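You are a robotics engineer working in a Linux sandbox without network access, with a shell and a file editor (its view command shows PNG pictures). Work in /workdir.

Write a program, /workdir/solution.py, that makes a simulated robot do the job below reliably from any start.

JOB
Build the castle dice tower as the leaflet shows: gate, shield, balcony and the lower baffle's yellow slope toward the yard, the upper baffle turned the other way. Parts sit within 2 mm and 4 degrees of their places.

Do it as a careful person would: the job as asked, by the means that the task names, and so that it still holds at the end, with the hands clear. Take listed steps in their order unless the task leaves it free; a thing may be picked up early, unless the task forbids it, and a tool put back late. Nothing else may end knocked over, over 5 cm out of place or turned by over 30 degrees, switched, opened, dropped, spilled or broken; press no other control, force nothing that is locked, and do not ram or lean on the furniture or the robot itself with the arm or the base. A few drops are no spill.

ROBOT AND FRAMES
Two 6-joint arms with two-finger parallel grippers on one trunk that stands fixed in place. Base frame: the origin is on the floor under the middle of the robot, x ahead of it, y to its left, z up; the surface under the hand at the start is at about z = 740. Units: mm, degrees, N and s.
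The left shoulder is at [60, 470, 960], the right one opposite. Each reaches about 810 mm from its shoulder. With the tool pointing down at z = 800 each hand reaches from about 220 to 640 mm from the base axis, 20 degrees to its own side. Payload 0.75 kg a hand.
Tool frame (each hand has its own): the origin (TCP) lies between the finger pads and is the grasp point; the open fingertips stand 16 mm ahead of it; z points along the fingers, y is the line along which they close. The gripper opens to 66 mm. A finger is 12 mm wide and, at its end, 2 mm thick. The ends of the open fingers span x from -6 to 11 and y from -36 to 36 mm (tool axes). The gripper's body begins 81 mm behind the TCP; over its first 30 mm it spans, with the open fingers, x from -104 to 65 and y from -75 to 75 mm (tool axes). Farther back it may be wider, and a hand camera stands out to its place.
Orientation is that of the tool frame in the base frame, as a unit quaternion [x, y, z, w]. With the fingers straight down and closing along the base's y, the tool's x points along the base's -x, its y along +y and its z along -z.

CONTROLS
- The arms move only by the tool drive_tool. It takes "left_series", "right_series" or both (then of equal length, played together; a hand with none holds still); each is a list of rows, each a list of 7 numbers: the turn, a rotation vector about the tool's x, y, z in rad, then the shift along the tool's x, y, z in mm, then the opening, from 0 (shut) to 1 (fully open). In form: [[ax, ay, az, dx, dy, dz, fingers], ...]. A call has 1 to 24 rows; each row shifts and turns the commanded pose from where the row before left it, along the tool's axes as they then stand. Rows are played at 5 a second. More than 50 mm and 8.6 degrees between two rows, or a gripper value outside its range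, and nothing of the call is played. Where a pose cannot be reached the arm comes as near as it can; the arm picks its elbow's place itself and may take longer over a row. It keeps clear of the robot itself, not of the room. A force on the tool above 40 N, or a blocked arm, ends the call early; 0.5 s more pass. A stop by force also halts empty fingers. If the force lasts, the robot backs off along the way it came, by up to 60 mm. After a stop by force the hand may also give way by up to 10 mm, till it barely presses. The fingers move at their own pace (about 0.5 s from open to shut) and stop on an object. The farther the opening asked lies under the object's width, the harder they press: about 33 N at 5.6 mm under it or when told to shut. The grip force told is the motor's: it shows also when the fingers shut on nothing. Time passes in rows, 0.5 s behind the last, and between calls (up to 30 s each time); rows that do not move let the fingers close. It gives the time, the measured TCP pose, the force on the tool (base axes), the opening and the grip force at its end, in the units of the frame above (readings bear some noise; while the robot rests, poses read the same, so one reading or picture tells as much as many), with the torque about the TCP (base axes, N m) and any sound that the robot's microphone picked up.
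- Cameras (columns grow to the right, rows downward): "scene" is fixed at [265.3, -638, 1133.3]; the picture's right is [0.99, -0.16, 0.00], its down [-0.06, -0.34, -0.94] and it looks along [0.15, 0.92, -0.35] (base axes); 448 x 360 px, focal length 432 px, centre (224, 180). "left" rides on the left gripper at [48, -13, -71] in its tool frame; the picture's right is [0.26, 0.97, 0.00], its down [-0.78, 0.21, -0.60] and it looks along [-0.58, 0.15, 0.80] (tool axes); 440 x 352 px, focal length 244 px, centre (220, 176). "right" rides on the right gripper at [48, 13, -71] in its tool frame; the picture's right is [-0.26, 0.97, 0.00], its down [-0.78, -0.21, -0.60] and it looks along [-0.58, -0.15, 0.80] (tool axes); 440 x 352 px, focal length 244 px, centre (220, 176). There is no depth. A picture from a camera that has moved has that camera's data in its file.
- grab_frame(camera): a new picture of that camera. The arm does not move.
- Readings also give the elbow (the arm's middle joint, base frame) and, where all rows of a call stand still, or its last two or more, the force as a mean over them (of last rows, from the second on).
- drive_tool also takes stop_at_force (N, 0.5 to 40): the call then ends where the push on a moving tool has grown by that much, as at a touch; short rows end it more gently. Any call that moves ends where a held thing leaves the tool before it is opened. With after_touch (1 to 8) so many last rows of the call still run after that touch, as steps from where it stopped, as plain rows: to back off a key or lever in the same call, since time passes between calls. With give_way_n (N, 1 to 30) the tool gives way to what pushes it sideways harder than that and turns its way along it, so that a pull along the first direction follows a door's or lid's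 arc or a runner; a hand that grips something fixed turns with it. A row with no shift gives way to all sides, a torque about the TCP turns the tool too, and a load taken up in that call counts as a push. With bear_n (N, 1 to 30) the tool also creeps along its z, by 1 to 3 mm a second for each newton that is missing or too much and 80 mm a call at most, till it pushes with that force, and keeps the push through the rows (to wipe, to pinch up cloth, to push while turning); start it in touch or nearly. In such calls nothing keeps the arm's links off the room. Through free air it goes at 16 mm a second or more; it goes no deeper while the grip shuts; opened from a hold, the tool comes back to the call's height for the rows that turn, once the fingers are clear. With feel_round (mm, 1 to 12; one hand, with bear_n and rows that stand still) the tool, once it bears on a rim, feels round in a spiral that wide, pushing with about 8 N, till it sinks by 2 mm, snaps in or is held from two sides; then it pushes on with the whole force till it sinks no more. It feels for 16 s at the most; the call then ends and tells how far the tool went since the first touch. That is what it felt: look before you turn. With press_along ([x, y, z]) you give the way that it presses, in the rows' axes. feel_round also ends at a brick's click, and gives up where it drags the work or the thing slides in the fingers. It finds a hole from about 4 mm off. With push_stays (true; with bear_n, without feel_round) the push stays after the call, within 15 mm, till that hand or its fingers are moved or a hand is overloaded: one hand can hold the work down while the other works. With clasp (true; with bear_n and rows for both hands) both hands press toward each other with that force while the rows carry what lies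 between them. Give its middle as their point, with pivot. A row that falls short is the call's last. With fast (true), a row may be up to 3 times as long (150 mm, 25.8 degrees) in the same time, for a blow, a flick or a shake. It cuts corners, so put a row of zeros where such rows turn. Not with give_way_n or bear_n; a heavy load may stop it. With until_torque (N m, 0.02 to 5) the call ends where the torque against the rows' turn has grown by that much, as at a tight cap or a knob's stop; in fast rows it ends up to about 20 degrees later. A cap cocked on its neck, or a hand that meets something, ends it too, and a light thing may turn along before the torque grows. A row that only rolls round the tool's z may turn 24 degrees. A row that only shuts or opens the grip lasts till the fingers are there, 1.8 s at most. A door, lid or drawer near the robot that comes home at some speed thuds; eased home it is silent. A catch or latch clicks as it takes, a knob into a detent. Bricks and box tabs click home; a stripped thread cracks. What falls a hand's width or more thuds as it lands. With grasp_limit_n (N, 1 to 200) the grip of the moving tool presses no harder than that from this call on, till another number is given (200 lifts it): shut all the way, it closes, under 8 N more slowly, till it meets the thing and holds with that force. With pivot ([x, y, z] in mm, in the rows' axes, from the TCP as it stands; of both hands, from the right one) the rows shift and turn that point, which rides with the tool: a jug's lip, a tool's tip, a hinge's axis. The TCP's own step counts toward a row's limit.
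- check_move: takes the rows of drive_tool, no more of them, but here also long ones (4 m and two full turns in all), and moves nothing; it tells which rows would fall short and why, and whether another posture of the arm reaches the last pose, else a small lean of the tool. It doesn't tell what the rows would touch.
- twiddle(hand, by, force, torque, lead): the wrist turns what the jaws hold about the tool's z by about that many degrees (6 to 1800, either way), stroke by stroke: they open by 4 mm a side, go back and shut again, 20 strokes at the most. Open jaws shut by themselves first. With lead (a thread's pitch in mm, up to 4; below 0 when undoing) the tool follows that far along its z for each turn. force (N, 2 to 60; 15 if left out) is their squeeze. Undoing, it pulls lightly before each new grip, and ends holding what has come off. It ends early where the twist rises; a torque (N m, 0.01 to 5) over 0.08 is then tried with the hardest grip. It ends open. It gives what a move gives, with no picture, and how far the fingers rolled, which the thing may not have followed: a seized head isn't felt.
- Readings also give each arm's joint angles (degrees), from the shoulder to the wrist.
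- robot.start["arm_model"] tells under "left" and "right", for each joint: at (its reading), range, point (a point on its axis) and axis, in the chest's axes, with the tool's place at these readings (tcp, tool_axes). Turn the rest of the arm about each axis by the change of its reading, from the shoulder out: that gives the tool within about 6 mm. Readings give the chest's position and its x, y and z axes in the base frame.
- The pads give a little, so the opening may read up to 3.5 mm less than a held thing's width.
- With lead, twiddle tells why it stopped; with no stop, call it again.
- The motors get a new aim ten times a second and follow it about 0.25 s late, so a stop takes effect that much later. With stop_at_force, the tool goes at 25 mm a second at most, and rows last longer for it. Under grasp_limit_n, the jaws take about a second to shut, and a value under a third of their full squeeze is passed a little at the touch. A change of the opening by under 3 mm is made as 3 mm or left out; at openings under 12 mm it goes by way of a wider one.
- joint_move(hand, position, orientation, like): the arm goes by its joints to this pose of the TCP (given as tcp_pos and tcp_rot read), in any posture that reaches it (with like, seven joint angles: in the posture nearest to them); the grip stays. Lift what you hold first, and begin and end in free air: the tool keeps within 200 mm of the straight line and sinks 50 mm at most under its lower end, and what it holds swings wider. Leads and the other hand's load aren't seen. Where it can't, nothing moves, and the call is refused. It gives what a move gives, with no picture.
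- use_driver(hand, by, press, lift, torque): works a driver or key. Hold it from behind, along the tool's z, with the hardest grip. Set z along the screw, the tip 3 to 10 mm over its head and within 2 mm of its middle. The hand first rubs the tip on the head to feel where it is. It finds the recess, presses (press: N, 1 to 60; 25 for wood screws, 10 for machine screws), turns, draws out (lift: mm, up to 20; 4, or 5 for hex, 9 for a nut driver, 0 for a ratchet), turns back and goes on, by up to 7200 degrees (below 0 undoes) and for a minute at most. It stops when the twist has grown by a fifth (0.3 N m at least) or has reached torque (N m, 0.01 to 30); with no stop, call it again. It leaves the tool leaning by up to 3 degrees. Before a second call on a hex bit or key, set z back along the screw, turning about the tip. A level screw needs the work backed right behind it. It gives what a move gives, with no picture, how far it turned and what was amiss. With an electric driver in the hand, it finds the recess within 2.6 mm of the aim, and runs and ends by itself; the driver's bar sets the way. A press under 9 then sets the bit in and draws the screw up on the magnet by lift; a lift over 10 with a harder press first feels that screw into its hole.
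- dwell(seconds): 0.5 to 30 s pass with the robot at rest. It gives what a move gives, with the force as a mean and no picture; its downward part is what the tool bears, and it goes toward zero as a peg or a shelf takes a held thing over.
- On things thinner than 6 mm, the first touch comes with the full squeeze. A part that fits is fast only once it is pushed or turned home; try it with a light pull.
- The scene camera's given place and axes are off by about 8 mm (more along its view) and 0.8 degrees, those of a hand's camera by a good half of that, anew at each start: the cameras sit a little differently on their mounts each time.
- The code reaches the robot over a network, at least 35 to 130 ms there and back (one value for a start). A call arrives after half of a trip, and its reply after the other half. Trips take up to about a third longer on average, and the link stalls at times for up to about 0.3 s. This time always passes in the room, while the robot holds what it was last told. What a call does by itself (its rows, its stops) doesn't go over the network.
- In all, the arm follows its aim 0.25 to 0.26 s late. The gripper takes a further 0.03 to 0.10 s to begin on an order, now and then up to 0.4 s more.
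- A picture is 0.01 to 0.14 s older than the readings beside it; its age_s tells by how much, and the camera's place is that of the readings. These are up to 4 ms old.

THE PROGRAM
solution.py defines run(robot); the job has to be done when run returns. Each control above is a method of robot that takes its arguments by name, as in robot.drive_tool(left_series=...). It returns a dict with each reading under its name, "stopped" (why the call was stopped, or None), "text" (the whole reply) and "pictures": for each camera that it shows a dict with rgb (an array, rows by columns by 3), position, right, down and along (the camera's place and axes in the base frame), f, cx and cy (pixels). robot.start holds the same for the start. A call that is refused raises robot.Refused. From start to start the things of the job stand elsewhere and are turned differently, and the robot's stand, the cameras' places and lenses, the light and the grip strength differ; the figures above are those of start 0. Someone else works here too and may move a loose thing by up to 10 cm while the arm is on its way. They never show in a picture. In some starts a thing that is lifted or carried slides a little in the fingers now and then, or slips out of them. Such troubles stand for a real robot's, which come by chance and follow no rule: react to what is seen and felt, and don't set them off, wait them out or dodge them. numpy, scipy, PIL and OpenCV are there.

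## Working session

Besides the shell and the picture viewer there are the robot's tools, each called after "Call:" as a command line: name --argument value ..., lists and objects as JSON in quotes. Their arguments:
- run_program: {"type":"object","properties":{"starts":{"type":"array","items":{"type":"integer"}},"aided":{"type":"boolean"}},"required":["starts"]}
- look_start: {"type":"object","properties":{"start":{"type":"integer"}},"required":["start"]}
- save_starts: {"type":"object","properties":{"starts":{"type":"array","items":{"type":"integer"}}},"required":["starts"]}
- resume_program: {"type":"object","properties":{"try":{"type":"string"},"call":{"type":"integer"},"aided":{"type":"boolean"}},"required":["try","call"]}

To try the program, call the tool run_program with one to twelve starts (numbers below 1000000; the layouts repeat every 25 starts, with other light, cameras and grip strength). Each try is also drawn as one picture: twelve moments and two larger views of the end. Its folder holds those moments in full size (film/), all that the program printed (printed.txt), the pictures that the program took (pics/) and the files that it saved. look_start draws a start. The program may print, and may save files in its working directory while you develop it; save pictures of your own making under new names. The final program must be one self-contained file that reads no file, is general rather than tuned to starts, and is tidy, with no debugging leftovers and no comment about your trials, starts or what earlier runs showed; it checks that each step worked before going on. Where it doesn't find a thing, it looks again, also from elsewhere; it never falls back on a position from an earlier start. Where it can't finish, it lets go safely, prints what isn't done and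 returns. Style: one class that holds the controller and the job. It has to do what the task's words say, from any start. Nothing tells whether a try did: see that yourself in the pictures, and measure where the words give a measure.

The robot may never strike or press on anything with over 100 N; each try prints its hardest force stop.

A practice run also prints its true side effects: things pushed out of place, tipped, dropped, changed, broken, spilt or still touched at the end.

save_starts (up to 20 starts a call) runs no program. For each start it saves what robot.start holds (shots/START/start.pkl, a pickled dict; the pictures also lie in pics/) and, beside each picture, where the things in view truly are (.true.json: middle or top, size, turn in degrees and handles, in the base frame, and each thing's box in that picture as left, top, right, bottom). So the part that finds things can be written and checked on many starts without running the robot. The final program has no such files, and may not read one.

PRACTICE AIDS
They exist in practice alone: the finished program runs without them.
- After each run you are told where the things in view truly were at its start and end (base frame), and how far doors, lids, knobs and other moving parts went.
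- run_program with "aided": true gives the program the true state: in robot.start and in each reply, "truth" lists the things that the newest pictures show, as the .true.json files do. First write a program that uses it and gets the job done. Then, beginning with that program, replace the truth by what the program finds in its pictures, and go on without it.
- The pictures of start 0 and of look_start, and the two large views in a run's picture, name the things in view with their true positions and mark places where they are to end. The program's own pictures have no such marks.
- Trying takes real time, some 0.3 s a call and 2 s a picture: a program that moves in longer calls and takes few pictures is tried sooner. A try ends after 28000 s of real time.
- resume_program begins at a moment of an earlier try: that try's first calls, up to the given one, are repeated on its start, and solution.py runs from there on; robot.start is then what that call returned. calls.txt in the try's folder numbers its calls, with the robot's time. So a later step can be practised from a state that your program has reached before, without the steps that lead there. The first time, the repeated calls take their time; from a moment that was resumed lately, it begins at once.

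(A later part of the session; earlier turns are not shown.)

```bash
cd /workdir && ./mk.sh && wc -l src/*.py castle.py && cat src/a_head.py src/b_shapes.py src/c_kin.py
```

```text
    68 src/a_head.py
   181 src/b_shapes.py
   150 src/c_kin.py
   277 src/d_vis.py
   324 src/e_est.py
   300 src/f_move.py
   573 src/g_job.py
  1873 castle.py
  3746 total
"""Builds the castle dice tower with two arms and their hand cameras.

Parts are found by matching their shapes to the pictures. One Kalman filter holds the parts'
poses and the errors of both arms, so every look also calibrates the arm that took it.
Units are mm and degrees; a pose is a 4 x 4 matrix; a twist is a shift and a rotation vector.
"""
import heapq
import itertools
from types import SimpleNamespace as Bag

import cv2
import numpy as np
from scipy.ndimage import distance_transform_edt, map_coordinates
from scipy.optimize import minimize
from scipy.spatial import ConvexHull
from scipy.spatial.transform import Rotation


# ---------------------------------------------------------------- poses

def pose(position=(0, 0, 0), rotation=np.eye(3)):
    position, rotation = np.asarray(position, float), np.asarray(rotation)
    T = np.zeros(np.broadcast_shapes(position.shape[:-1], rotation.shape[:-2]) + (4, 4))
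    T[..., :3, :3], T[..., :3, 3], T[..., 3, 3] = rotation, position, 1
    return T


def shift(x=0, y=0, z=0):
    return pose(np.stack(np.broadcast_arrays(x, y, z), -1))


def turn(axis, degrees):
    i, j = {"x": (1, 2), "y": (2, 0), "z": (0, 1)}[axis]
    c, s = np.cos(np.radians(degrees)), np.sin(np.radians(degrees))
    T = np.zeros(np.shape(degrees) + (4, 4)) + np.eye(4)
    T[..., i, i], T[..., i, j], T[..., j, i], T[..., j, j] = c, -s, s, c
    return T


def inverse(T):
    back = np.swapaxes(T[..., :3, :3], -1, -2)
    return pose(-(back @ T[..., :3, 3:])[..., 0], back)


def apply(T, points):
    return np.asarray(points) @ np.swapaxes(T[..., :3, :3], -1, -2) + (T[..., None, :3, 3] if T.ndim > 2 else T[:3, 3])


def twist(d):
    return pose(d[..., :3], Rotation.from_rotvec(np.radians(d[..., 3:])).as_matrix())


def untwist(T):
    return np.concatenate([T[..., :3, 3], np.degrees(Rotation.from_matrix(T[..., :3, :3]).as_rotvec())], -1)


def heading(T):
    return np.degrees(np.arctan2(T[..., 1, 0], T[..., 0, 0]))


def wrap(degrees):
    return (degrees + 180) % 360 - 180


def norm(v):
    return np.linalg.norm(v, axis=-1)


# ---------------------------------------------------------------- shapes of the parts (front = -y)

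GREEN, STONE, WOOD, YELLOW, BEIGE, RED, BLUE, FINGER = range(8)
DIM = dict(a=27, b=33, wall=5.3, ledge=2.3, lip=5, ch=1.6, hg=40, hs=28, hb=16.2, skirt=2, rebz=5.5, arch=16.35, archz=17,
           sl_z0=21.6, sl_y1=2.7, sl_z1=7, sl_t=2, bal_x=14.2, bal_y=42, bal_z0=5.4, bal_z1=15.7, bal_t=2.35,
           sh_x=7.1, sh_z1=24.1, sh_zm=12.7, sh_z0=4.1, ra=21.6, rb=27.55, rh=30.7, r0=4.4, rflat=6.2,
           cz=15.5, cin=1.9, cw=5.3, cwz=29, cmz=34, cy=-8.1, rim_y=32.2, cm=4.1, cms=14.02, cmy0=-55.9, gy=-3.9,
           bz0=5.1, bz1=15, bmz=21, bmt=5, bmw=4.5, bmx=24.5, bmy=16, blk=16.2, blkz=21.9, pegr=3.55, pegz=29.9, pegc=0.8, bin=7.15,
           tr=7.95, tz=20.9, trr=10, tcz=35.7, ttz=41.3, ttr=1.5)


def block(x0, x1, y0, y1, z0, z1, paint=STONE):
    return np.array(list(itertools.product((x0, x1), (y0, y1), (z0, z1))), float), paint


def ring(a, b, profile, paint=STONE, sides=range(4)):
    """Mitred walls round the half sizes a x b; the profile lists (inset, height)."""
    corners = [(-1, -1), (1, -1), (1, 1), (-1, 1), (-1, -1)]
    return [(np.array([(sx * (a - o), sy * (b - o), z) for sx, sy in corners[k:k + 2] for o, z in profile], float), paint)
            for k in sides]


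def wall(a, b, thickness, z0, z1, paint=STONE, sides=range(4)):
    return ring(a, b, [(0, z0), (thickness, z0), (thickness, z1), (0, z1)], paint, sides)


def prism(axis, start, end, outline, paint):
    return np.array([np.insert(p, axis, s) for p in np.array(outline, float) for s in (start, end)]), paint


def lathe(x, y, profile, paint=STONE, facets=20):
    angles = np.arange(facets) * 2 * np.pi / facets
    return np.array([(x + r * np.cos(a), y + r * np.sin(a), z) for r, z in profile for a in angles]), paint


def part_pieces(dim=DIM):
    """Each kind of part as a list of convex pieces (corner points, paint)."""
    p = Bag(**dim)

    def lip(z, paint=STONE):
        top = z + p.lip
        return ring(p.a, p.b, [(p.wall, z), (p.ledge, z), (p.ledge, top - p.ch), (p.ledge + p.ch, top), (p.wall, top)], paint)

    def storey(height, paint=STONE, sides=range(4)):
        return (wall(p.a, p.b, p.skirt, 0, p.rebz, paint, sides) + wall(p.a, p.b, p.wall, p.rebz, height, paint, sides)
                + lip(height, paint))

    gate = storey(p.hg, sides=(1, 2, 3))
    for s in (-1, 1):
        gate += [block(s * p.arch, s * p.a, -p.b, p.wall - p.b, p.rebz, p.hg), block(s * p.arch, s * p.a, -p.b, p.skirt - p.b, 0, p.rebz)]
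    arch = [(p.arch * np.cos(a), p.archz + p.arch * np.sin(a)) for a in np.linspace(0, np.pi, 7)]
    gate += [prism(1, -p.b, p.wall - p.b, [u, v, (u[0], p.hg), (v[0], p.hg)], STONE) for u, v in zip(arch, arch[1:])]

    slope = [(y, z - d) for y, z in ((p.wall - p.b, p.sl_z0), (p.sl_y1, p.sl_z1)) for d in (0, p.sl_t)]
    baffle = storey(p.hb, WOOD) + [prism(0, p.wall - p.a, p.a - p.wall, slope, YELLOW)]

    arms = [(-p.sh_x, p.sh_z1), (p.sh_x, p.sh_z1), (p.sh_x, p.sh_zm), (0, p.sh_z0), (-p.sh_x, p.sh_zm)]
    shield = storey(p.hs) + [prism(1, -p.b - 0.5, -p.b, arms, RED)]

    balcony = storey(p.hs) + [block(-p.bal_x, p.bal_x, -p.bal_y, -p.b, p.bal_z0, p.bal_z0 + 2, BLUE),
                              block(-p.bal_x, p.bal_x, -p.bal_y, p.bal_t - p.bal_y, p.bal_z0 + 2, p.bal_z1, BLUE)]
    balcony += [block(s * p.bal_x, s * (p.bal_x - p.bal_t), p.bal_t - p.bal_y, -p.b, p.bal_z0 + 2, p.bal_z1, BLUE) for s in (-1, 1)]

    ramp = [prism(0, -p.ra, p.ra, [(-p.rb, 0), (p.rb, 0), (p.rb, p.rh), (p.rb - p.rflat, p.rh), (-p.rb, p.r0)], BEIGE)]

    x, y = 48 - p.cin, p.cin - 76
    yard = [block(-48, 48, -76, 76, 0, p.cz), block(-x, x, y, y + p.cw, p.cz, p.cwz)]
    yard += [block(k * p.cms - p.cm, k * p.cms + p.cm, y, y + p.cw, p.cwz, p.cmz) for k in range(-3, 4)]
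    for s in (-1, 1):
        yard.append(block(s * x, s * (x - p.cw), y + p.cw, p.cy, p.cz, p.cwz))
        yard += [block(s * x, s * (x - p.cw), m - p.cm, m + p.cm, p.cwz, p.cmz) for m in p.cmy0 + p.cms * np.arange(4)]
    yard.append(block(p.cw - x, x - p.cw, y + p.cw, p.gy, p.cz, p.cz + 0.2, GREEN))
    yard += [(points + [0, p.rim_y, 0], paint) for points, paint in lip(p.cz)]

    crown = wall(p.a, p.b, p.skirt, 0, p.bz0) + wall(29, 35, p.bin, p.bz0, p.bz1)
    for s, along_x, along_y in ((-1, (-1, -1 / 3, 1 / 3, 1), (-1, 0, 1)), (1, (-1, -1 / 3, 1 / 3), (-1, 0))):
        crown += [block(k * p.bmx - p.bmw, k * p.bmx + p.bmw, s * 35, s * (35 - p.bmt), p.bz1, p.bmz) for k in along_x]
        crown += [block(s * 29, s * (29 - p.bmt), k * p.bmy - p.bmw, k * p.bmy + p.bmw, p.bz1, p.bmz) for k in along_y]
    crown += [block(29 - p.blk, 29, 35 - p.blk, 35, p.bz1, p.blkz),
              lathe(29 - p.blk / 2, 35 - p.blk / 2, [(p.pegr, p.blkz), (p.pegr, p.pegz - p.pegc), (p.pegr - p.pegc, p.pegz)])]

    turret = [lathe(0, 0, [(p.tr, 0), (p.tr, p.tz)]), lathe(0, 0, [(p.trr, p.tz), (p.ttr, p.tcz)], RED),
              lathe(0, 0, [(p.ttr, p.tcz), (0.3, p.ttz)], YELLOW, 6)]
    return dict(yard=yard, ramp=ramp, gate=gate, baffle=baffle, shield=shield, balcony=balcony, crown=crown, turret=turret)


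def finger_pieces(side):
    blade = [(x, y, 16) for x in (-1.9, 8.1) for y in (0.1, 1.4)] + [(x, y, -40) for x in (-20.6, 19.6) for y in (4.9, 24.4)]
    knuckle = [(x, y, z) for y in (4.5, 28)
               for x, z in ((19.6, -40), (27, -48), (29, -55), (27, -61), (21, -66), (21, -81), (-22, -81), (-25, -55), (-20.6, -40))]
    return [(np.array(points) * [1, side, 1], FINGER) for points in (blade, knuckle)]


def make_model(pieces, spacing=1.5):
    """Face planes for ray casting, and points along every edge that can show."""
    m = Bag(points=[points for points, _ in pieces], paint=np.array([paint for _, paint in pieces]))
    planes, rows, first = [], [], 0
    for points in m.points:
        hull = ConvexHull(points)
        normals = hull.equations[:, :3]
        planes.append(hull.equations[np.unique(hull.equations.round(4) + 0.0, axis=0, return_index=True)[1]])
        for f, k in np.ndindex(hull.neighbors.shape):
            g = hull.neighbors[f, k]
            if g > f and normals[f] @ normals[g] < 0.9999:
                i, j = np.delete(hull.simplices[f], k)
                n, edge = max(1, round(norm(points[i] - points[j]) / spacing)), len(rows)
                rows += [(edge, first + i, first + j, (s + 0.5) / n, *normals[f], *normals[g]) for s in range(n)]
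        first += len(points)
    most = max(map(len, planes))
    m.planes = np.array([np.vstack([q] + [q[:1]] * (most - len(q))) for q in planes])
    m.corners = np.vstack(m.points)
    m.centre, m.half = (m.corners.max(0) + m.corners.min(0)) / 2, np.ptp(m.corners, axis=0) / 2

    rows = np.array(rows)
    (edge, i, j), share, n1, n2 = rows[:, :3].astype(int).T, rows[:, 3:4], rows[:, 4:7], rows[:, 7:]
    along = m.corners[j] - m.corners[i]
    p, along = m.corners[i] + share * along, along / norm(along)[:, None]
    around = []
    for a in np.arange(12) * np.pi / 6 + 0.13:
        probe = p + 0.05 * (np.cos(a) * n1 + np.sin(a) * np.cross(along, n1))
        within = (np.einsum("pkj,nj->npk", m.planes[:, :, :3], probe) + m.planes[:, :, 3] < 0).all(2)
        around.append(np.where(within, m.paint, -1).max(1))
    around = np.array(around).T
    filled, smooth = (around >= 0).sum(1), (n1 * n2).sum(1) > 0.93
    two_paints = np.where(around >= 0, around, 99).min(1) != around.max(1)
    k = np.flatnonzero((filled < 12) & ((filled != 6) | two_paints | smooth))
    k = k[np.sort(np.unique(np.round(p[k] / 0.05).astype(int), axis=0, return_index=True)[1])]
    m.p, m.along, m.edge, m.n1, m.n2, m.smooth = p[k], along[k], edge[k], n1[k], n2[k], smooth[k]
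    m.i, m.j, m.share = i[k], j[k], share[k]
    return m


def distance_to(model, points):
    """Distance from points (in the model's frame) to the model; 0 inside it."""
    if not hasattr(model, "distances"):
        model.low = model.corners.min(0) - 15.5
        cells = np.stack(np.meshgrid(*map(np.arange, model.low, model.corners.max(0) + 16), indexing="ij"), -1)
        empty = np.ones(cells.shape[:3], bool)
        for corners, planes in zip(model.points, model.planes):
            box = tuple(map(slice, (corners.min(0) - model.low).astype(int), (corners.max(0) - model.low + 2).astype(int)))
            empty[box] &= (cells[box] @ planes[:, :3].T + planes[:, 3] > 0.01).any(-1)
        model.distances = np.maximum(distance_transform_edt(empty) - 0.5, 0)
    cell = points - model.low
    nearest = np.clip(np.rint(cell), 0, np.subtract(model.distances.shape, 1)).astype(int)
    return model.distances[tuple(np.moveaxis(nearest, -1, 0))] + 0.7 * np.maximum(norm(cell - nearest) - 0.9, 0)


def skin(model, spacing=16):
    """Points all over a model's hull."""
    corners = model.corners[ConvexHull(model.corners).vertices]
    points = np.vstack([corners, model.p, model.centre + model.half * np.mgrid[-1:1:5j, -1:1:7j, -1:-1:1j].reshape(3, -1).T])
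    points = points[np.argsort(-norm((points - model.centre) / model.half), kind="stable")]
    return points[np.unique(np.floor((points - model.centre) / spacing), axis=0, return_index=True)[1]]


def resting_poses(kind):
    """How a part can lie on the table: upright, on its back, and in the other ways that it may land."""
    model = MODELS[kind]
    tumbles = [("x", -90), ("x", 90), ("x", 180), ("y", -90), ("y", 90)]
    tumbles = dict(yard=[], turret=[("x", -84), ("x", -120)], ramp=tumbles[:1]).get(kind, tumbles)
    turned = [turn(*tumble) @ pose(-model.centre) for tumble in tumbles]
    return [np.eye(4)] + [shift(z=-apply(T, model.corners)[:, 2].min()) @ T for T in turned]


def nearest_rest(kind, T):
    return max(RESTS[kind], key=lambda rest: rest[2, :3] @ T[2, :3])


def on_table(kind, T):
    """The pose in which a part at about the pose T comes to rest."""
    rest = nearest_rest(kind, T)
    spot = T @ inverse(rest)
    return shift(*spot[:2, 3], TABLE_Z) @ turn("z", heading(spot)) @ rest


MODELS = {kind: make_model(pieces) for kind, pieces in part_pieces().items()}
SKINS = {kind: skin(model) for kind, model in MODELS.items()}
RESTS = {kind: resting_poses(kind) for kind in MODELS}
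FINGERS = {side: make_model(finger_pieces(side)) for side in (1, -1)}


# ---------------------------------------------------------------- arm geometry

TABLE_Z = 740
STAND_EDGE = (186, 835)  # x and z of the front edge of the slab that carries the arms
UPPER_ARM, FOREARM, HAND, CRANK = 305.9, 300.0, 199.7, 11.31
SHOULDERS = {"left": np.array([60, 470, 960.0]), "right": np.array([60, -470, 960.0])}
JOINT_MIN = np.array([-120, -103, 18, -110, 8, -174])
JOINT_MAX = np.array([120, 70, 175, 110, 125, 174])
DOWN = turn("y", 180)
PADS = shift(3, 0, 12)  # where the fingers touch a part, in the tool frame


def links(side, q):
    """Poses of elbow, wrist and tool for the joint angles q."""
    q = np.moveaxis(np.asarray(q, float), -1, 0)
    elbow = pose(SHOULDERS[side]) @ turn("z", q[0]) @ turn("y", q[1] + CRANK) @ shift(z=UPPER_ARM)
    wrist = elbow @ turn("y", q[2] - CRANK) @ shift(z=FOREARM)
    return elbow, wrist, wrist @ turn("z", q[3]) @ turn("y", q[4]) @ turn("z", q[5]) @ shift(z=HAND)


def joints_for(side, T):
    """Joint angles for the tool pose T, elbow up; NaN where it is out of reach."""
    x, y, z = np.moveaxis(T[..., :3, 3] - HAND * T[..., :3, 2] - SHOULDERS[side], -1, 0)
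    r = np.hypot(x, y)
    d = np.hypot(r, z)
    d = np.where(d < UPPER_ARM + FOREARM, d, np.nan)
    upper = np.arctan2(r, z) - np.arccos(np.clip((UPPER_ARM ** 2 + d * d - FOREARM ** 2) / (2 * UPPER_ARM * d), -1, 1))
    fore = np.degrees(np.arctan2(r - UPPER_ARM * np.sin(upper), z - UPPER_ARM * np.cos(upper)))
    swing, lift = np.degrees(np.arctan2(y, x)), np.degrees(upper) - CRANK
    M = turn("y", -fore) @ turn("z", -swing) @ T
    wrist = np.arctan2(M[..., 1, 2], M[..., 0, 2]), np.arccos(np.clip(M[..., 2, 2], -1, 1)), np.arctan2(M[..., 2, 1], -M[..., 2, 0])
    return np.stack([swing, lift, fore - lift, *np.degrees(wrist)], -1)


def within_limits(q, spare=0):
    return ((q > JOINT_MIN + spare) & (q < JOINT_MAX - spare)).all(-1)


def bending(q, errors):
    """How far the joints truly are from their readings: fixed offsets and sag under the arm's weight."""
    upper, fore = np.sin(np.radians(q[..., 1] + CRANK)), np.sin(np.radians(q[..., 1] + q[..., 2]))
    hand = np.sin(np.radians(q[..., 1] + q[..., 2] + q[..., 4]))
    load = np.stack([0 * hand, upper + 0.7 * fore + 0.2 * hand - 1, fore + 0.3 * hand - 1, 0 * hand, hand, 0 * hand], -1)
    return errors[..., :6] + errors[..., 6:12] * load


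def true_tool(side, q, errors):
    """Tool pose at the readings q, given the arm's errors: offsets, sag, place of shoulder and of fingers."""
    base = pose(SHOULDERS[side]) @ twist(errors[..., 12:18]) @ pose(-SHOULDERS[side])
    return base @ links(side, q + bending(q, errors))[2] @ twist(errors[..., 18:])


def readings_for(side, T, errors):
    """Inverse of true_tool."""
    base = pose(SHOULDERS[side]) @ twist(errors[12:18]) @ pose(-SHOULDERS[side])
    q = joints_for(side, inverse(base) @ T @ inverse(twist(errors[18:])))
    return q - bending(q - bending(q, errors), errors)


def hand_points(gap):
    """Balls (tool frame; x, y, z, radius) that cover the fingers, the camera and the gripper's body."""
    balls = [(54, y, -80, 24) for y in (-13, 13)] + [(0, 0, z, 58) for z in (-140, -170, -200)]
    balls += [(x, y, -81, 9) for x in np.linspace(-104, 65, 10) for y in np.linspace(-75, 75, 9)]
    balls += [(x, y, -115, 9) for x in np.linspace(-104, 65, 5) for y in np.linspace(-75, 75, 5)]
    for z in (16, 12, 8, 4, 0, -5, -10, -16, -24, -34, -46, -62):
        s = (16 - max(z, -46)) / 56
        balls += [(x, side * (gap / 2 + y), z, 2.5 + 3 * s) for side in (1, -1)
                  for x in np.linspace(-2.5 - 18.7 * s, 8.5 + 11.5 * s, 3) for y in (4.8 * s, 2 + 23 * s)]
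    return np.array(balls)


def make_grips(rows):
    """Ways to hold a part, each from the fingertips' middle in the part's frame and the tool's heading and lean.

    A grip with skew or roll comes at the part askew; the closing fingers then turn the part into line.
    """
    x, y, z, yaw, lean, skew, roll, width, opening, cost = np.array(rows, float).T
    leaning = DOWN @ turn("y", lean)
    held = inverse(shift(x, y, z) @ turn("z", yaw) @ leaning @ shift(-3, 0, -16))
    approach = shift(x, y, z) @ turn("z", yaw + skew) @ leaning @ turn("x", roll) @ shift(-3, 0, -16)
    cost += np.abs(lean) / 10 + np.abs(skew) / 5 + np.abs(roll) / 4 + 3 * (roll != 0)
    return [Bag(held=h, approach=a, width=w, opening=o, cost=c) for h, a, w, o, c in zip(held, approach, width, opening, cost)]


# Grips across a part: place along it, height of the fingertips and width.
ACROSS = dict(gate=(0, 22, 54), baffle=(0, 5, 54), shield=(0, 12, 54), balcony=(0, 12, 54), crown=(0, 9, 58),
              ramp=(15, 9, 43), turret=(0, 10, 18))
# Height of the fingertips when they pinch a wall.
PINCH = dict(yard=20, gate=34, baffle=8, shield=19, balcony=19, crown=9)


def fitting_grips(kind):
    """Upright or nearly upright grips across a part, as used to put it on the tower."""
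    y, z, width = ACROSS[kind]
    yaws = range(0, 360, 30) if kind == "turret" else (90, 270)
    return make_grips([(0, y, z + abs(lean) / 10, yaw, lean, 0, 0, width, min(66, width + 20), 0)
                       for lean in (0, 12, -12) for yaw in yaws])


def moving_grips(kind):
    """All grips for moving a part about the table: across it or on a wall, upright or leaning for reach."""
    def both_ways(*values):
        return sorted({0, *values, *np.negative(values)})

    thickness = 7 if kind == "crown" else 5
    a, b = 22 + thickness / 2, 28 + thickness / 2
    walls = [(-43.7, -31, 90), (43.7, -31, 90), (0, -71.7, 0)] if kind == "yard" else [(a, 0, 90), (-a, 0, 90), (0, b, 0), (0, -b, 0)]
    rows = []
    for lean, flip in itertools.product(both_ways(15, 25, 33, 40, 45, 49), (0, 180)):
        lowest = 4 + 6 * abs(np.sin(np.radians(lean)))
        if kind in PINCH:
            z = max(PINCH[kind], lowest + 16 * (kind == "yard"))
            for x, y, yaw in walls:
                rows += [(x + along * (not yaw), y + along * bool(yaw), z, yaw + flip, lean, skew, 0, thickness, 24, 2 + abs(along) / 30)
                         for along in both_ways(7, 14) for skew in both_ways(12, 22, 30)]
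                rows += [(x, y, max(z, 13), yaw + flip, lean, 0, roll, thickness, 24, 2)
                         for roll in both_ways(20, 28, 36, 42) if roll and kind != "yard"]
        if kind == "turret":
            z = 17 - 8 * np.cos(np.radians(2 * lean))
            rows += [(0, 0, z, yaw + flip, lean, 0, 0, 18, 40, 0) for yaw in range(0, 180, 15)]
        elif kind == "ramp":
            rows += [(0, y, max(9, lowest + 0.55 * abs(roll)), 90 + flip, lean, skew, roll, 43, 66, abs(y - 15) / 30)
                     for y in (8, 15, 21) for skew in both_ways(12, 22, 30) for roll in both_ways(12, 20)]
        elif kind != "yard":
            _, z, width = ACROSS[kind]
            rows += [(0, y, max(z, lowest), 90 + flip, lean, skew, 0, width, 66, abs(y) / 30)
                     for y in both_ways(10, 18) for skew in both_ways(66 - width)]
    return make_grips(rows)


def tumbling_grips(kind):
    """Grips for a fallen part: across its middle from all round, and across the height of a side wall."""
    y, _, width = ACROSS[kind]
    z = dict(gate=22, shield=15, balcony=15, turret=21).get(kind, 11)
    ways = [(shift(0, y, z) @ turn("z", 90) @ turn("y", lean), width) for lean in range(0, 360, 5)]
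    if kind in PINCH:
        height = 21 if kind == "crown" else 2 * MODELS[kind].half[2]
        ways += [(shift(19 * side, 0, height / 2) @ turn("z", 90 * side + lean) @ turn("x", -90), height - 1)
                 for side in (1, -1) for lean in (0, 20, -20)]
    depth = 4.5 if kind == "turret" else 2.5
    tools = [(T @ turn("z", flip) @ shift(-3, 0, depth - 16), width) for T, width in ways for flip in (0, 180)]
    return [Bag(held=inverse(T), approach=T, width=width, opening=min(66, width + 20), cost=0) for T, width in tools]


STOCK = dict(yard=1, ramp=1, gate=1, baffle=2, shield=1, balcony=1, crown=1, turret=1)
FITTING_GRIPS = {kind: fitting_grips(kind) for kind in ACROSS}
MOVING_GRIPS = {kind: moving_grips(kind) for kind in STOCK}
TUMBLING_GRIPS = {kind: tumbling_grips(kind) + MOVING_GRIPS[kind] for kind in ACROSS}
```

```bash
cd /workdir && cat src/d_vis.py
```

```text
# ---------------------------------------------------------------- pictures
# A "scene" is a list of (model, pose in the camera's frame).

# Per paint: brightness, green against red, blue against both; logarithmic and relative to the table.
TINTS = np.array([[-0.2, 0.02, -0.02], [-0.25, -0.3, -0.055], [-0.8, -0.6, -0.52], [0.05, -0.49, -0.92], [0.25, -0.38, -0.25],
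                  [-0.55, -1.15, -0.55], [-0.75, 0.12, 0.62], [-1.4, -0.3, -0.05]])
TINT_SPREAD = np.array([[0.8, 0.07, 0.07], [0.8, 0.065, 0.06], [0.45, 0.1, 0.14], [0.35, 0.08, 0.17], [0.4, 0.06, 0.06],
                        [0.5, 0.22, 0.16], [0.6, 0.2, 0.2]])


RGB_TO_TINT = np.array([[1 / 3, -1, -0.5], [1 / 3, 1, -0.5], [1 / 3, 0, 1]], np.float32)


def log_colours(rgb):
    return np.log(np.asarray(rgb, np.float32) + 6) @ RGB_TO_TINT


def table_colour(shots):
    colours = np.concatenate([log_colours(shot["rgb"]).reshape(-1, 3) for shot in shots])
    colours = colours[(colours[:, 0] > 4.2) & (colours[:, 1] > 0.15) & (colours[:, 2] < 0.3)]
    return np.median(colours, 0).astype(np.float32)


def make_picture(shot, table):
    """A picture with its colours taken relative to the table's, and each pixel's odds for each paint."""
    rgb = np.asarray(shot["rgb"], np.float32)
    soft = cv2.GaussianBlur(log_colours(rgb) - table, (0, 0), 0.6)
    odds = np.stack([(1 + (((soft - mean) / spread) ** 2).sum(-1) / 4) ** -3.5 for mean, spread in zip(TINTS, TINT_SPREAD)])
    odds /= odds.sum(0)
    odds[BEIGE] += 0.85 * odds[STONE] * (soft[..., 0] > 0.15)  # strong light washes beige out to white
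    return Bag(rgb=rgb, odds=odds.astype(np.float32), f=float(shot["f"]),
               middle=np.array([shot["cx"], shot["cy"]]) - 0.5, size=np.array(rgb.shape[1::-1]))


def project(pic, points):
    return points[..., :2] / points[..., 2:] * pic.f + pic.middle


def rays(pic, pixels):
    return np.concatenate([(pixels - pic.middle) / pic.f, np.ones(np.shape(pixels)[:-1] + (1,))], -1)


def cast(pic, scene, pixels):
    """What shows at these pixels: inverse depth, index in the scene, paint and surface normal."""
    ray = rays(pic, pixels).T.astype(np.float32)
    n = len(pixels)
    near, who, paint, normal = np.zeros(n, np.float32), np.full(n, -1), np.full(n, GREEN), np.zeros((n, 3))
    for k, (m, T) in enumerate(scene):
        normals = m.planes[:, :, :3] @ T[:3, :3].T
        offsets = m.planes[:, :, 3] - normals @ T[:3, 3]
        facing = offsets > 0
        slopes = (-normals / np.where(np.abs(offsets) < 1e-6, -1e-6, offsets)[:, :, None]).astype(np.float32)
        corners, starts = apply(T, m.corners), np.cumsum([0] + [len(p) for p in m.points[:-1]])
        flat = corners[:, :2] / np.maximum(corners[:, 2:], 1e-3)
        ahead = np.minimum.reduceat(corners[:, 2], starts)[:, None] > 1
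        low = np.where(ahead, np.minimum.reduceat(flat, starts), -9)
        high = np.where(ahead, np.maximum.reduceat(flat, starts), 9)
        some = (low < ray[:2].max(1, initial=-9)).all(1) & (high > ray[:2].min(1, initial=9)).all(1) & facing.any(1)
        for j in np.flatnonzero(some):
            s = np.flatnonzero((ray[0] > low[j, 0]) & (ray[0] < high[j, 0]) & (ray[1] > low[j, 1]) & (ray[1] < high[j, 1]))
            crossing = slopes[j] @ ray[:, s]
            front = crossing[facing[j]]
            entry = front.min(0)
            hit = (entry > crossing[~facing[j]].max(0, initial=0)) & (entry > near[s])
            s = s[hit]
            near[s], who[s], paint[s] = entry[hit], k, m.paint[j]
            normal[s] = normals[j, facing[j]][front[:, hit].argmin(0)]
    return near, who, paint, normal


def grid(low, high, step):
    return np.stack(np.meshgrid(np.arange(low[0], high[0], step), np.arange(low[1], high[1], step)), -1)


def covered(pic, scene, grow=7):
    """Mask of the pixels that the scene covers, a little grown."""
    pixels = grid((1.5, 1.5), pic.size, 4)
    hit = (cast(pic, scene, pixels.reshape(-1, 2))[1] >= 0).reshape(pixels.shape[:2]).astype(np.uint8)
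    return cv2.dilate(cv2.resize(hit, tuple(pic.size), interpolation=cv2.INTER_NEAREST), np.ones((grow, grow), np.uint8)) > 0


def share_in_view(pic, points, hidden):
    return map_coordinates(1.0 - hidden, project(pic, points).T[::-1], order=0).mean()


def select(bag, keep):
    return Bag(**{name: values[keep] for name, values in vars(bag).items()})


def outline(pic, scene, wanted):
    """Visible edge points of the wanted things, with the change of colour expected across each."""
    found = []
    for k in wanted:
        m, T = scene[k]
        points = apply(T, m.p)
        f1, f2 = (((n @ T[:3, :3].T) * points).sum(1) < 0 for n in (m.n1, m.n2))
        i = np.flatnonzero(np.where(m.smooth, f1 != f2, f1 | f2) & (points[:, 2] > 15))
        found.append((np.full(len(i), k), i, m.edge[i] + 100000 * k, m.smooth[i], points[i], m.along[i] @ T[:3, :3].T))
    e = Bag(**dict(zip(("thing", "index", "edge", "smooth", "point", "along"), map(np.concatenate, zip(*found)))))
    e.pixel = project(pic, e.point)
    tangent = project(pic, e.point + e.along) - e.pixel
    e.normal = tangent[:, ::-1] * [-1, 1] / (norm(tangent)[:, None] + 1e-9)
    e.weight = np.minimum(1.5 * norm(tangent), 3)
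    e = select(e, ((e.pixel > 3) & (e.pixel < pic.size - 4)).all(1))

    offsets = (-0.05, 0.05, -1, 1, -4, 4)
    near, _, paint, normal = (x.reshape(len(offsets), len(e.pixel), *x.shape[1:])
                              for x in cast(pic, scene, np.concatenate([e.pixel + o * e.normal for o in offsets])))
    e.hue = TINTS[paint[3], 1:] - TINTS[paint[2], 1:]
    e.light = np.where(paint[2] == paint[3], (normal[3] - normal[2]) @ pic.up, 0)
    e.paler = np.isin(paint[2:4], (STONE, BEIGE)).all(0) * np.sign(paint[3] - paint[2])
    step = np.abs(1 / np.maximum(near[2], 1e-4) - 1 / np.maximum(near[3], 1e-4))
    shows = (paint[2] != paint[3]) | (norm(normal[2] - normal[3]) > 0.3) | (step > 2.5)
    e.weight *= np.where(paint[2] != paint[3], 1.5, 0.4 + 0.8 * np.minimum(np.abs(e.light), 1))
    in_front = np.maximum(near[0], near[1]) < 1 / (e.point[:, 2] - 0.6 - 3 * e.smooth)
    return select(e, shows & in_front & ~(paint[2:] == FINGER).any(0))


def evidence(pic, e, reach):
    """For offsets along each edge point's normal: how well an edge there suits, and its raw strength."""
    offsets = np.arange(-reach - 0.5, reach + 0.51, 0.5)
    at = (e.pixel[:, None] + offsets[:, None] * e.normal[:, None]).astype(np.float32)
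    values = cv2.remap(pic.rgb, at[..., 0], at[..., 1], cv2.INTER_LINEAR, borderMode=cv2.BORDER_REPLICATE)
    level = cv2.GaussianBlur(values, (0, 1), 8, borderType=cv2.BORDER_REPLICATE) + 6
    single = (values[:, 2:] - values[:, :-2]) / level[:, 1:-1] @ RGB_TO_TINT
    slope, count = single.copy(), np.ones(len(single))
    for s in (1, 2):
        same = (e.edge[s:] == e.edge[:-s]) & (e.index[s:] - e.index[:-s] == s) & (e.hue[s:] == e.hue[:-s]).all(1)
        for mine, other in ((slice(s, None), slice(-s)), (slice(-s), slice(s, None))):
            slope[mine] += single[other] * same[:, None, None]
            count[mine] += same
    slope /= count[:, None, None]
    contrast = norm(e.hue)[:, None]
    by_hue = 3 * np.maximum(np.einsum("ntc,nc->nt", slope[..., 1:], e.hue), 0) / np.maximum(contrast, 0.25) ** 2
    by_hue += 3 * np.maximum(slope[..., 0] * e.paler[:, None], 0)
    wrong_way = slope[..., 0] * e.light[:, None] < 0
    by_light = 6 * np.abs(slope[..., 0]) * np.where(wrong_way & (np.abs(e.light) > 0.5)[:, None], 0.25, 1)
    strength = np.where(contrast > 0, by_hue, by_light).astype(np.float32)
    top = np.maximum(cv2.dilate(strength, np.ones((1, 5), np.uint8)), 1e-6)
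    return offsets[1:-1], strength ** 2 / top / (top + 0.5), strength


def edge_motion(pic, e, T):
    """How the edge points move along their normals for a twist of the frame T."""
    pull = np.c_[e.normal, -(e.normal * e.point[:, :2]).sum(1) / e.point[:, 2]] * (pic.f / e.point[:, 2:])
    return np.c_[pull @ T[:3, :3], np.radians(np.cross(e.point - T[:3, 3], pull) @ T[:3, :3])]


def search(offsets, score, motion, weight, cov):
    """The twist that best puts the edges on the evidence, by annealed sampling from its prior."""
    rng = np.random.default_rng(0)
    root = np.linalg.cholesky(cov)
    rows = rng.permutation(len(motion))[:350]
    motion, weight = motion[rows] @ root, weight[rows] / weight[rows].sum()
    gains, axes = np.linalg.eigh((motion.T * weight) @ motion)
    best = np.zeros((1, 6))
    for blur, spread, count, keep in ((3.2, 99, 1200, 40), (2, 1.5, 1000, 24), (1.2, 0.7, 700, 12), (0.6, 0.35, 400, 1)):
        table = cv2.GaussianBlur(score[rows], (0, 1), blur)
        table[:, [0, -1]] = table.mean(1, keepdims=True)
        steps = rng.standard_normal((count, 6)) * np.minimum(1, spread / np.sqrt(np.maximum(gains, 1e-9)))
        z = np.vstack([best, best[rng.integers(len(best), size=count)] + steps @ axes.T])
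        cells = np.clip(np.rint((z @ motion.T - offsets[0]) * 2), 0, len(offsets) - 1).astype(int)
        merit = table[np.arange(len(rows)), cells] @ weight - 0.004 * (z * z).sum(1)
        best = z[np.argsort(-merit)[:keep]]
    return root @ best[0]


def nearest_peaks(offsets, score, strength, expected, width):
    pull = score * np.exp(-0.5 * ((offsets - expected[:, None]) / width) ** 2)
    pull = pull[:, 1:-1] * (strength[:, 1:-1] >= np.maximum(strength[:, 2:], strength[:, :-2]))
    rows, i = np.arange(len(pull)), pull.argmax(1)
    a, b, c = (strength[rows, i + k] for k in range(3))
    return offsets[i + 1] + 0.25 * np.clip((a - c) / np.minimum(a - 2 * b + c, -1e-6), -1, 1), pull[rows, i]


def fit(pic, members, T, others, cov):
    """Moves a rigid group of (model, pose in the group) from the pose T onto the picture's edges.

    Gives the new pose, the share of edges found, and the normal equations of the edges alone.
    """
    start, wanted = T, range(len(members))
    for narrowing in (1, 0.25, 0.06):
        e = outline(pic, [(m, T @ place) for m, place in members] + others, wanted)
        if e.weight.sum() < 25:
            return None
        motion = edge_motion(pic, e, T)
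        spread = np.sqrt(narrowing * np.einsum("ni,ij,nj->n", motion, cov, motion).max())
        offsets, score, strength = evidence(pic, e, int(np.clip(2.5 * spread, 4, 36)))
        d = search(offsets, score, motion, e.weight, cov * narrowing) if spread > 0.8 else np.zeros(6)
        prior = np.linalg.inv(cov)
        for width in (1.2, 0.9, 0.7):
            at, found = nearest_peaks(offsets, score, strength, motion @ d, width)
            weighted = motion.T * (found * e.weight / 4)
            info, pull = weighted @ motion, weighted @ at
            d = np.linalg.solve(info + prior, pull - prior @ untwist(inverse(start) @ T))
        T = T @ twist(d)
    return Bag(T=T, quality=found @ e.weight / e.weight.sum(), length=e.weight.sum(), info=info, pull=pull - info @ d)


def paint_match(pic, scene, hidden, reach=0, mercy=0):
    """Slides the scene's paints over the picture by up to reach pixels; a wrong paint counts for `mercy`.

    Gives the best shift, the area explained there, and the visible and whole areas (pixels).
    """
    corners = np.vstack([apply(T, m.corners) for m, T in scene])
    nothing = Bag(shift=np.zeros(2), score=0, visible=0, area=1)
    if corners[:, 2].max() < 30:
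        return nothing
    corners = project(pic, np.maximum(corners, [-np.inf, -np.inf, 1]))
    low, high = np.maximum(corners.min(0), -reach - 60), np.minimum(corners.max(0), pic.size + reach + 60)
    if (high - low).min() < 3:
        return nothing
    step = max(1, np.sqrt((high - low).prod()) / 45)
    pixels = grid(low, high, step)
    paints = cast(pic, scene, pixels.reshape(-1, 2))[2].reshape(pixels.shape[:2])
    pad = int(np.ceil(reach / step))
    at = (low + step * grid((-pad, -pad), np.add(paints.shape[::-1], pad), 1)).astype(np.float32)
    shown = cv2.remap((~hidden).astype(np.float32), at[..., 0], at[..., 1], cv2.INTER_NEAREST)
    scores = np.zeros((2 * pad + 1, 2 * pad + 1), np.float32)
    for paint in set(np.unique(paints)) - {GREEN}:
        gain = cv2.remap((1 - mercy) * pic.odds[paint] + mercy - (1 + mercy) * pic.odds[GREEN], at[..., 0], at[..., 1], cv2.INTER_LINEAR)
        scores += cv2.matchTemplate(gain * shown, (paints == paint).astype(np.float32), cv2.TM_CCORR)
    row, column = np.unravel_index(scores.argmax(), scores.shape)
    solid = paints != GREEN
    visible = (shown[row:row + len(solid), column:column + solid.shape[1]] * solid).sum()
    return Bag(shift=step * np.array([column - pad, row - pad]), score=scores.max() * step ** 2,
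               visible=visible * step ** 2, area=max(1, solid.sum()) * step ** 2)


def slid(pic, T, centre, pixels):
    """The pose T, moved across the picture so that the point centre shifts by so many pixels."""
    return shift(*(pixels * apply(T, centre)[2] / pic.f)) @ T


def nominal_mount(side):
    s = 1 if side == "left" else -1
    axes = [[0.256 * s, 0.9667, 0], [-0.7757, 0.2054 * s, -0.5968], [-0.5769, 0.1528 * s, 0.8024]]
    return pose((48, -13 * s, -71), Rotation.from_matrix(np.transpose(axes)).as_matrix())


def finger_scene(mount, gap):
    return [(model, inverse(mount) @ shift(y=side * gap / 2)) for side, model in FINGERS.items()]


def find_mount(pic, side, gap):
    """Pose of a hand's camera in its tool frame, from the outline of the fingers."""
    nominal = nominal_mount(side)
    points, ahead = [], []
    for flip in ([1, 1, 1], [1, -1, 1]):
        for a, b, n in (((-1.9, 0.1, 16), (-14, 3.2, -20), 25), ((-1.9, 0.1, 16), (8.1, 0.1, 16), 7),
                        ((8.1, 1.4, 16), (14.5, 14.2, -15), 25)):
            line = np.linspace(a, b, n) + [0, gap / 2, 0]
            points.append(line * flip)
            ahead.append((line + 0.01 * np.subtract(b, a)) * flip)
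    points, ahead = np.vstack(points), np.vstack(ahead)
    core = np.array([3, gap / 2 + 6, -10]) * np.c_[np.ones(len(points)), np.sign(points[:, 1]), np.ones(len(points))]

    def cost(d, image, width):
        d = np.r_[d, np.zeros(6 - len(d))] * [1, 1, 1, 0.06, 0.06, 0.06]
        pixel, further, inner = project(pic, apply(inverse(nominal @ twist(d)), np.array([points, ahead, core])))
        normal = (further - pixel)[:, ::-1] * [-1, 1] / norm(further - pixel)[:, None]
        normal *= np.sign(((pixel - inner) * normal).sum(1))[:, None]
        out, within = (map_coordinates(image, (pixel + o * normal).T[::-1], order=1, mode="nearest") for o in (width, -width))
        return -np.tanh(out - within).mean() + 0.0005 * ((d[:3] / 6) ** 2).sum() + 0.002 * ((d[3:] / 0.4) ** 2).sum()

    d = np.zeros(3)
    for width, method, count in ((16, "Powell", 3), (6, "Powell", 3), (2.5, "Powell", 3), (1, "BFGS", 6)):
        image = cv2.GaussianBlur(log_colours(pic.rgb)[..., 0], (0, 0), 0.7 * width)
        d = minimize(cost, np.r_[d, np.zeros(count - len(d))], args=(image, width), method=method).x
    return nominal @ twist(d * [1, 1, 1, 0.06, 0.06, 0.06])


def on_map(values, points):
    column, row = np.moveaxis(np.nan_to_num((points[..., :2] - MAP_LOW) / CELL + 0.5).clip(0, 9999).astype(int), -1, 0)
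    return values[np.minimum(row, len(values) - 1), np.minimum(column, values.shape[1] - 1)]
```

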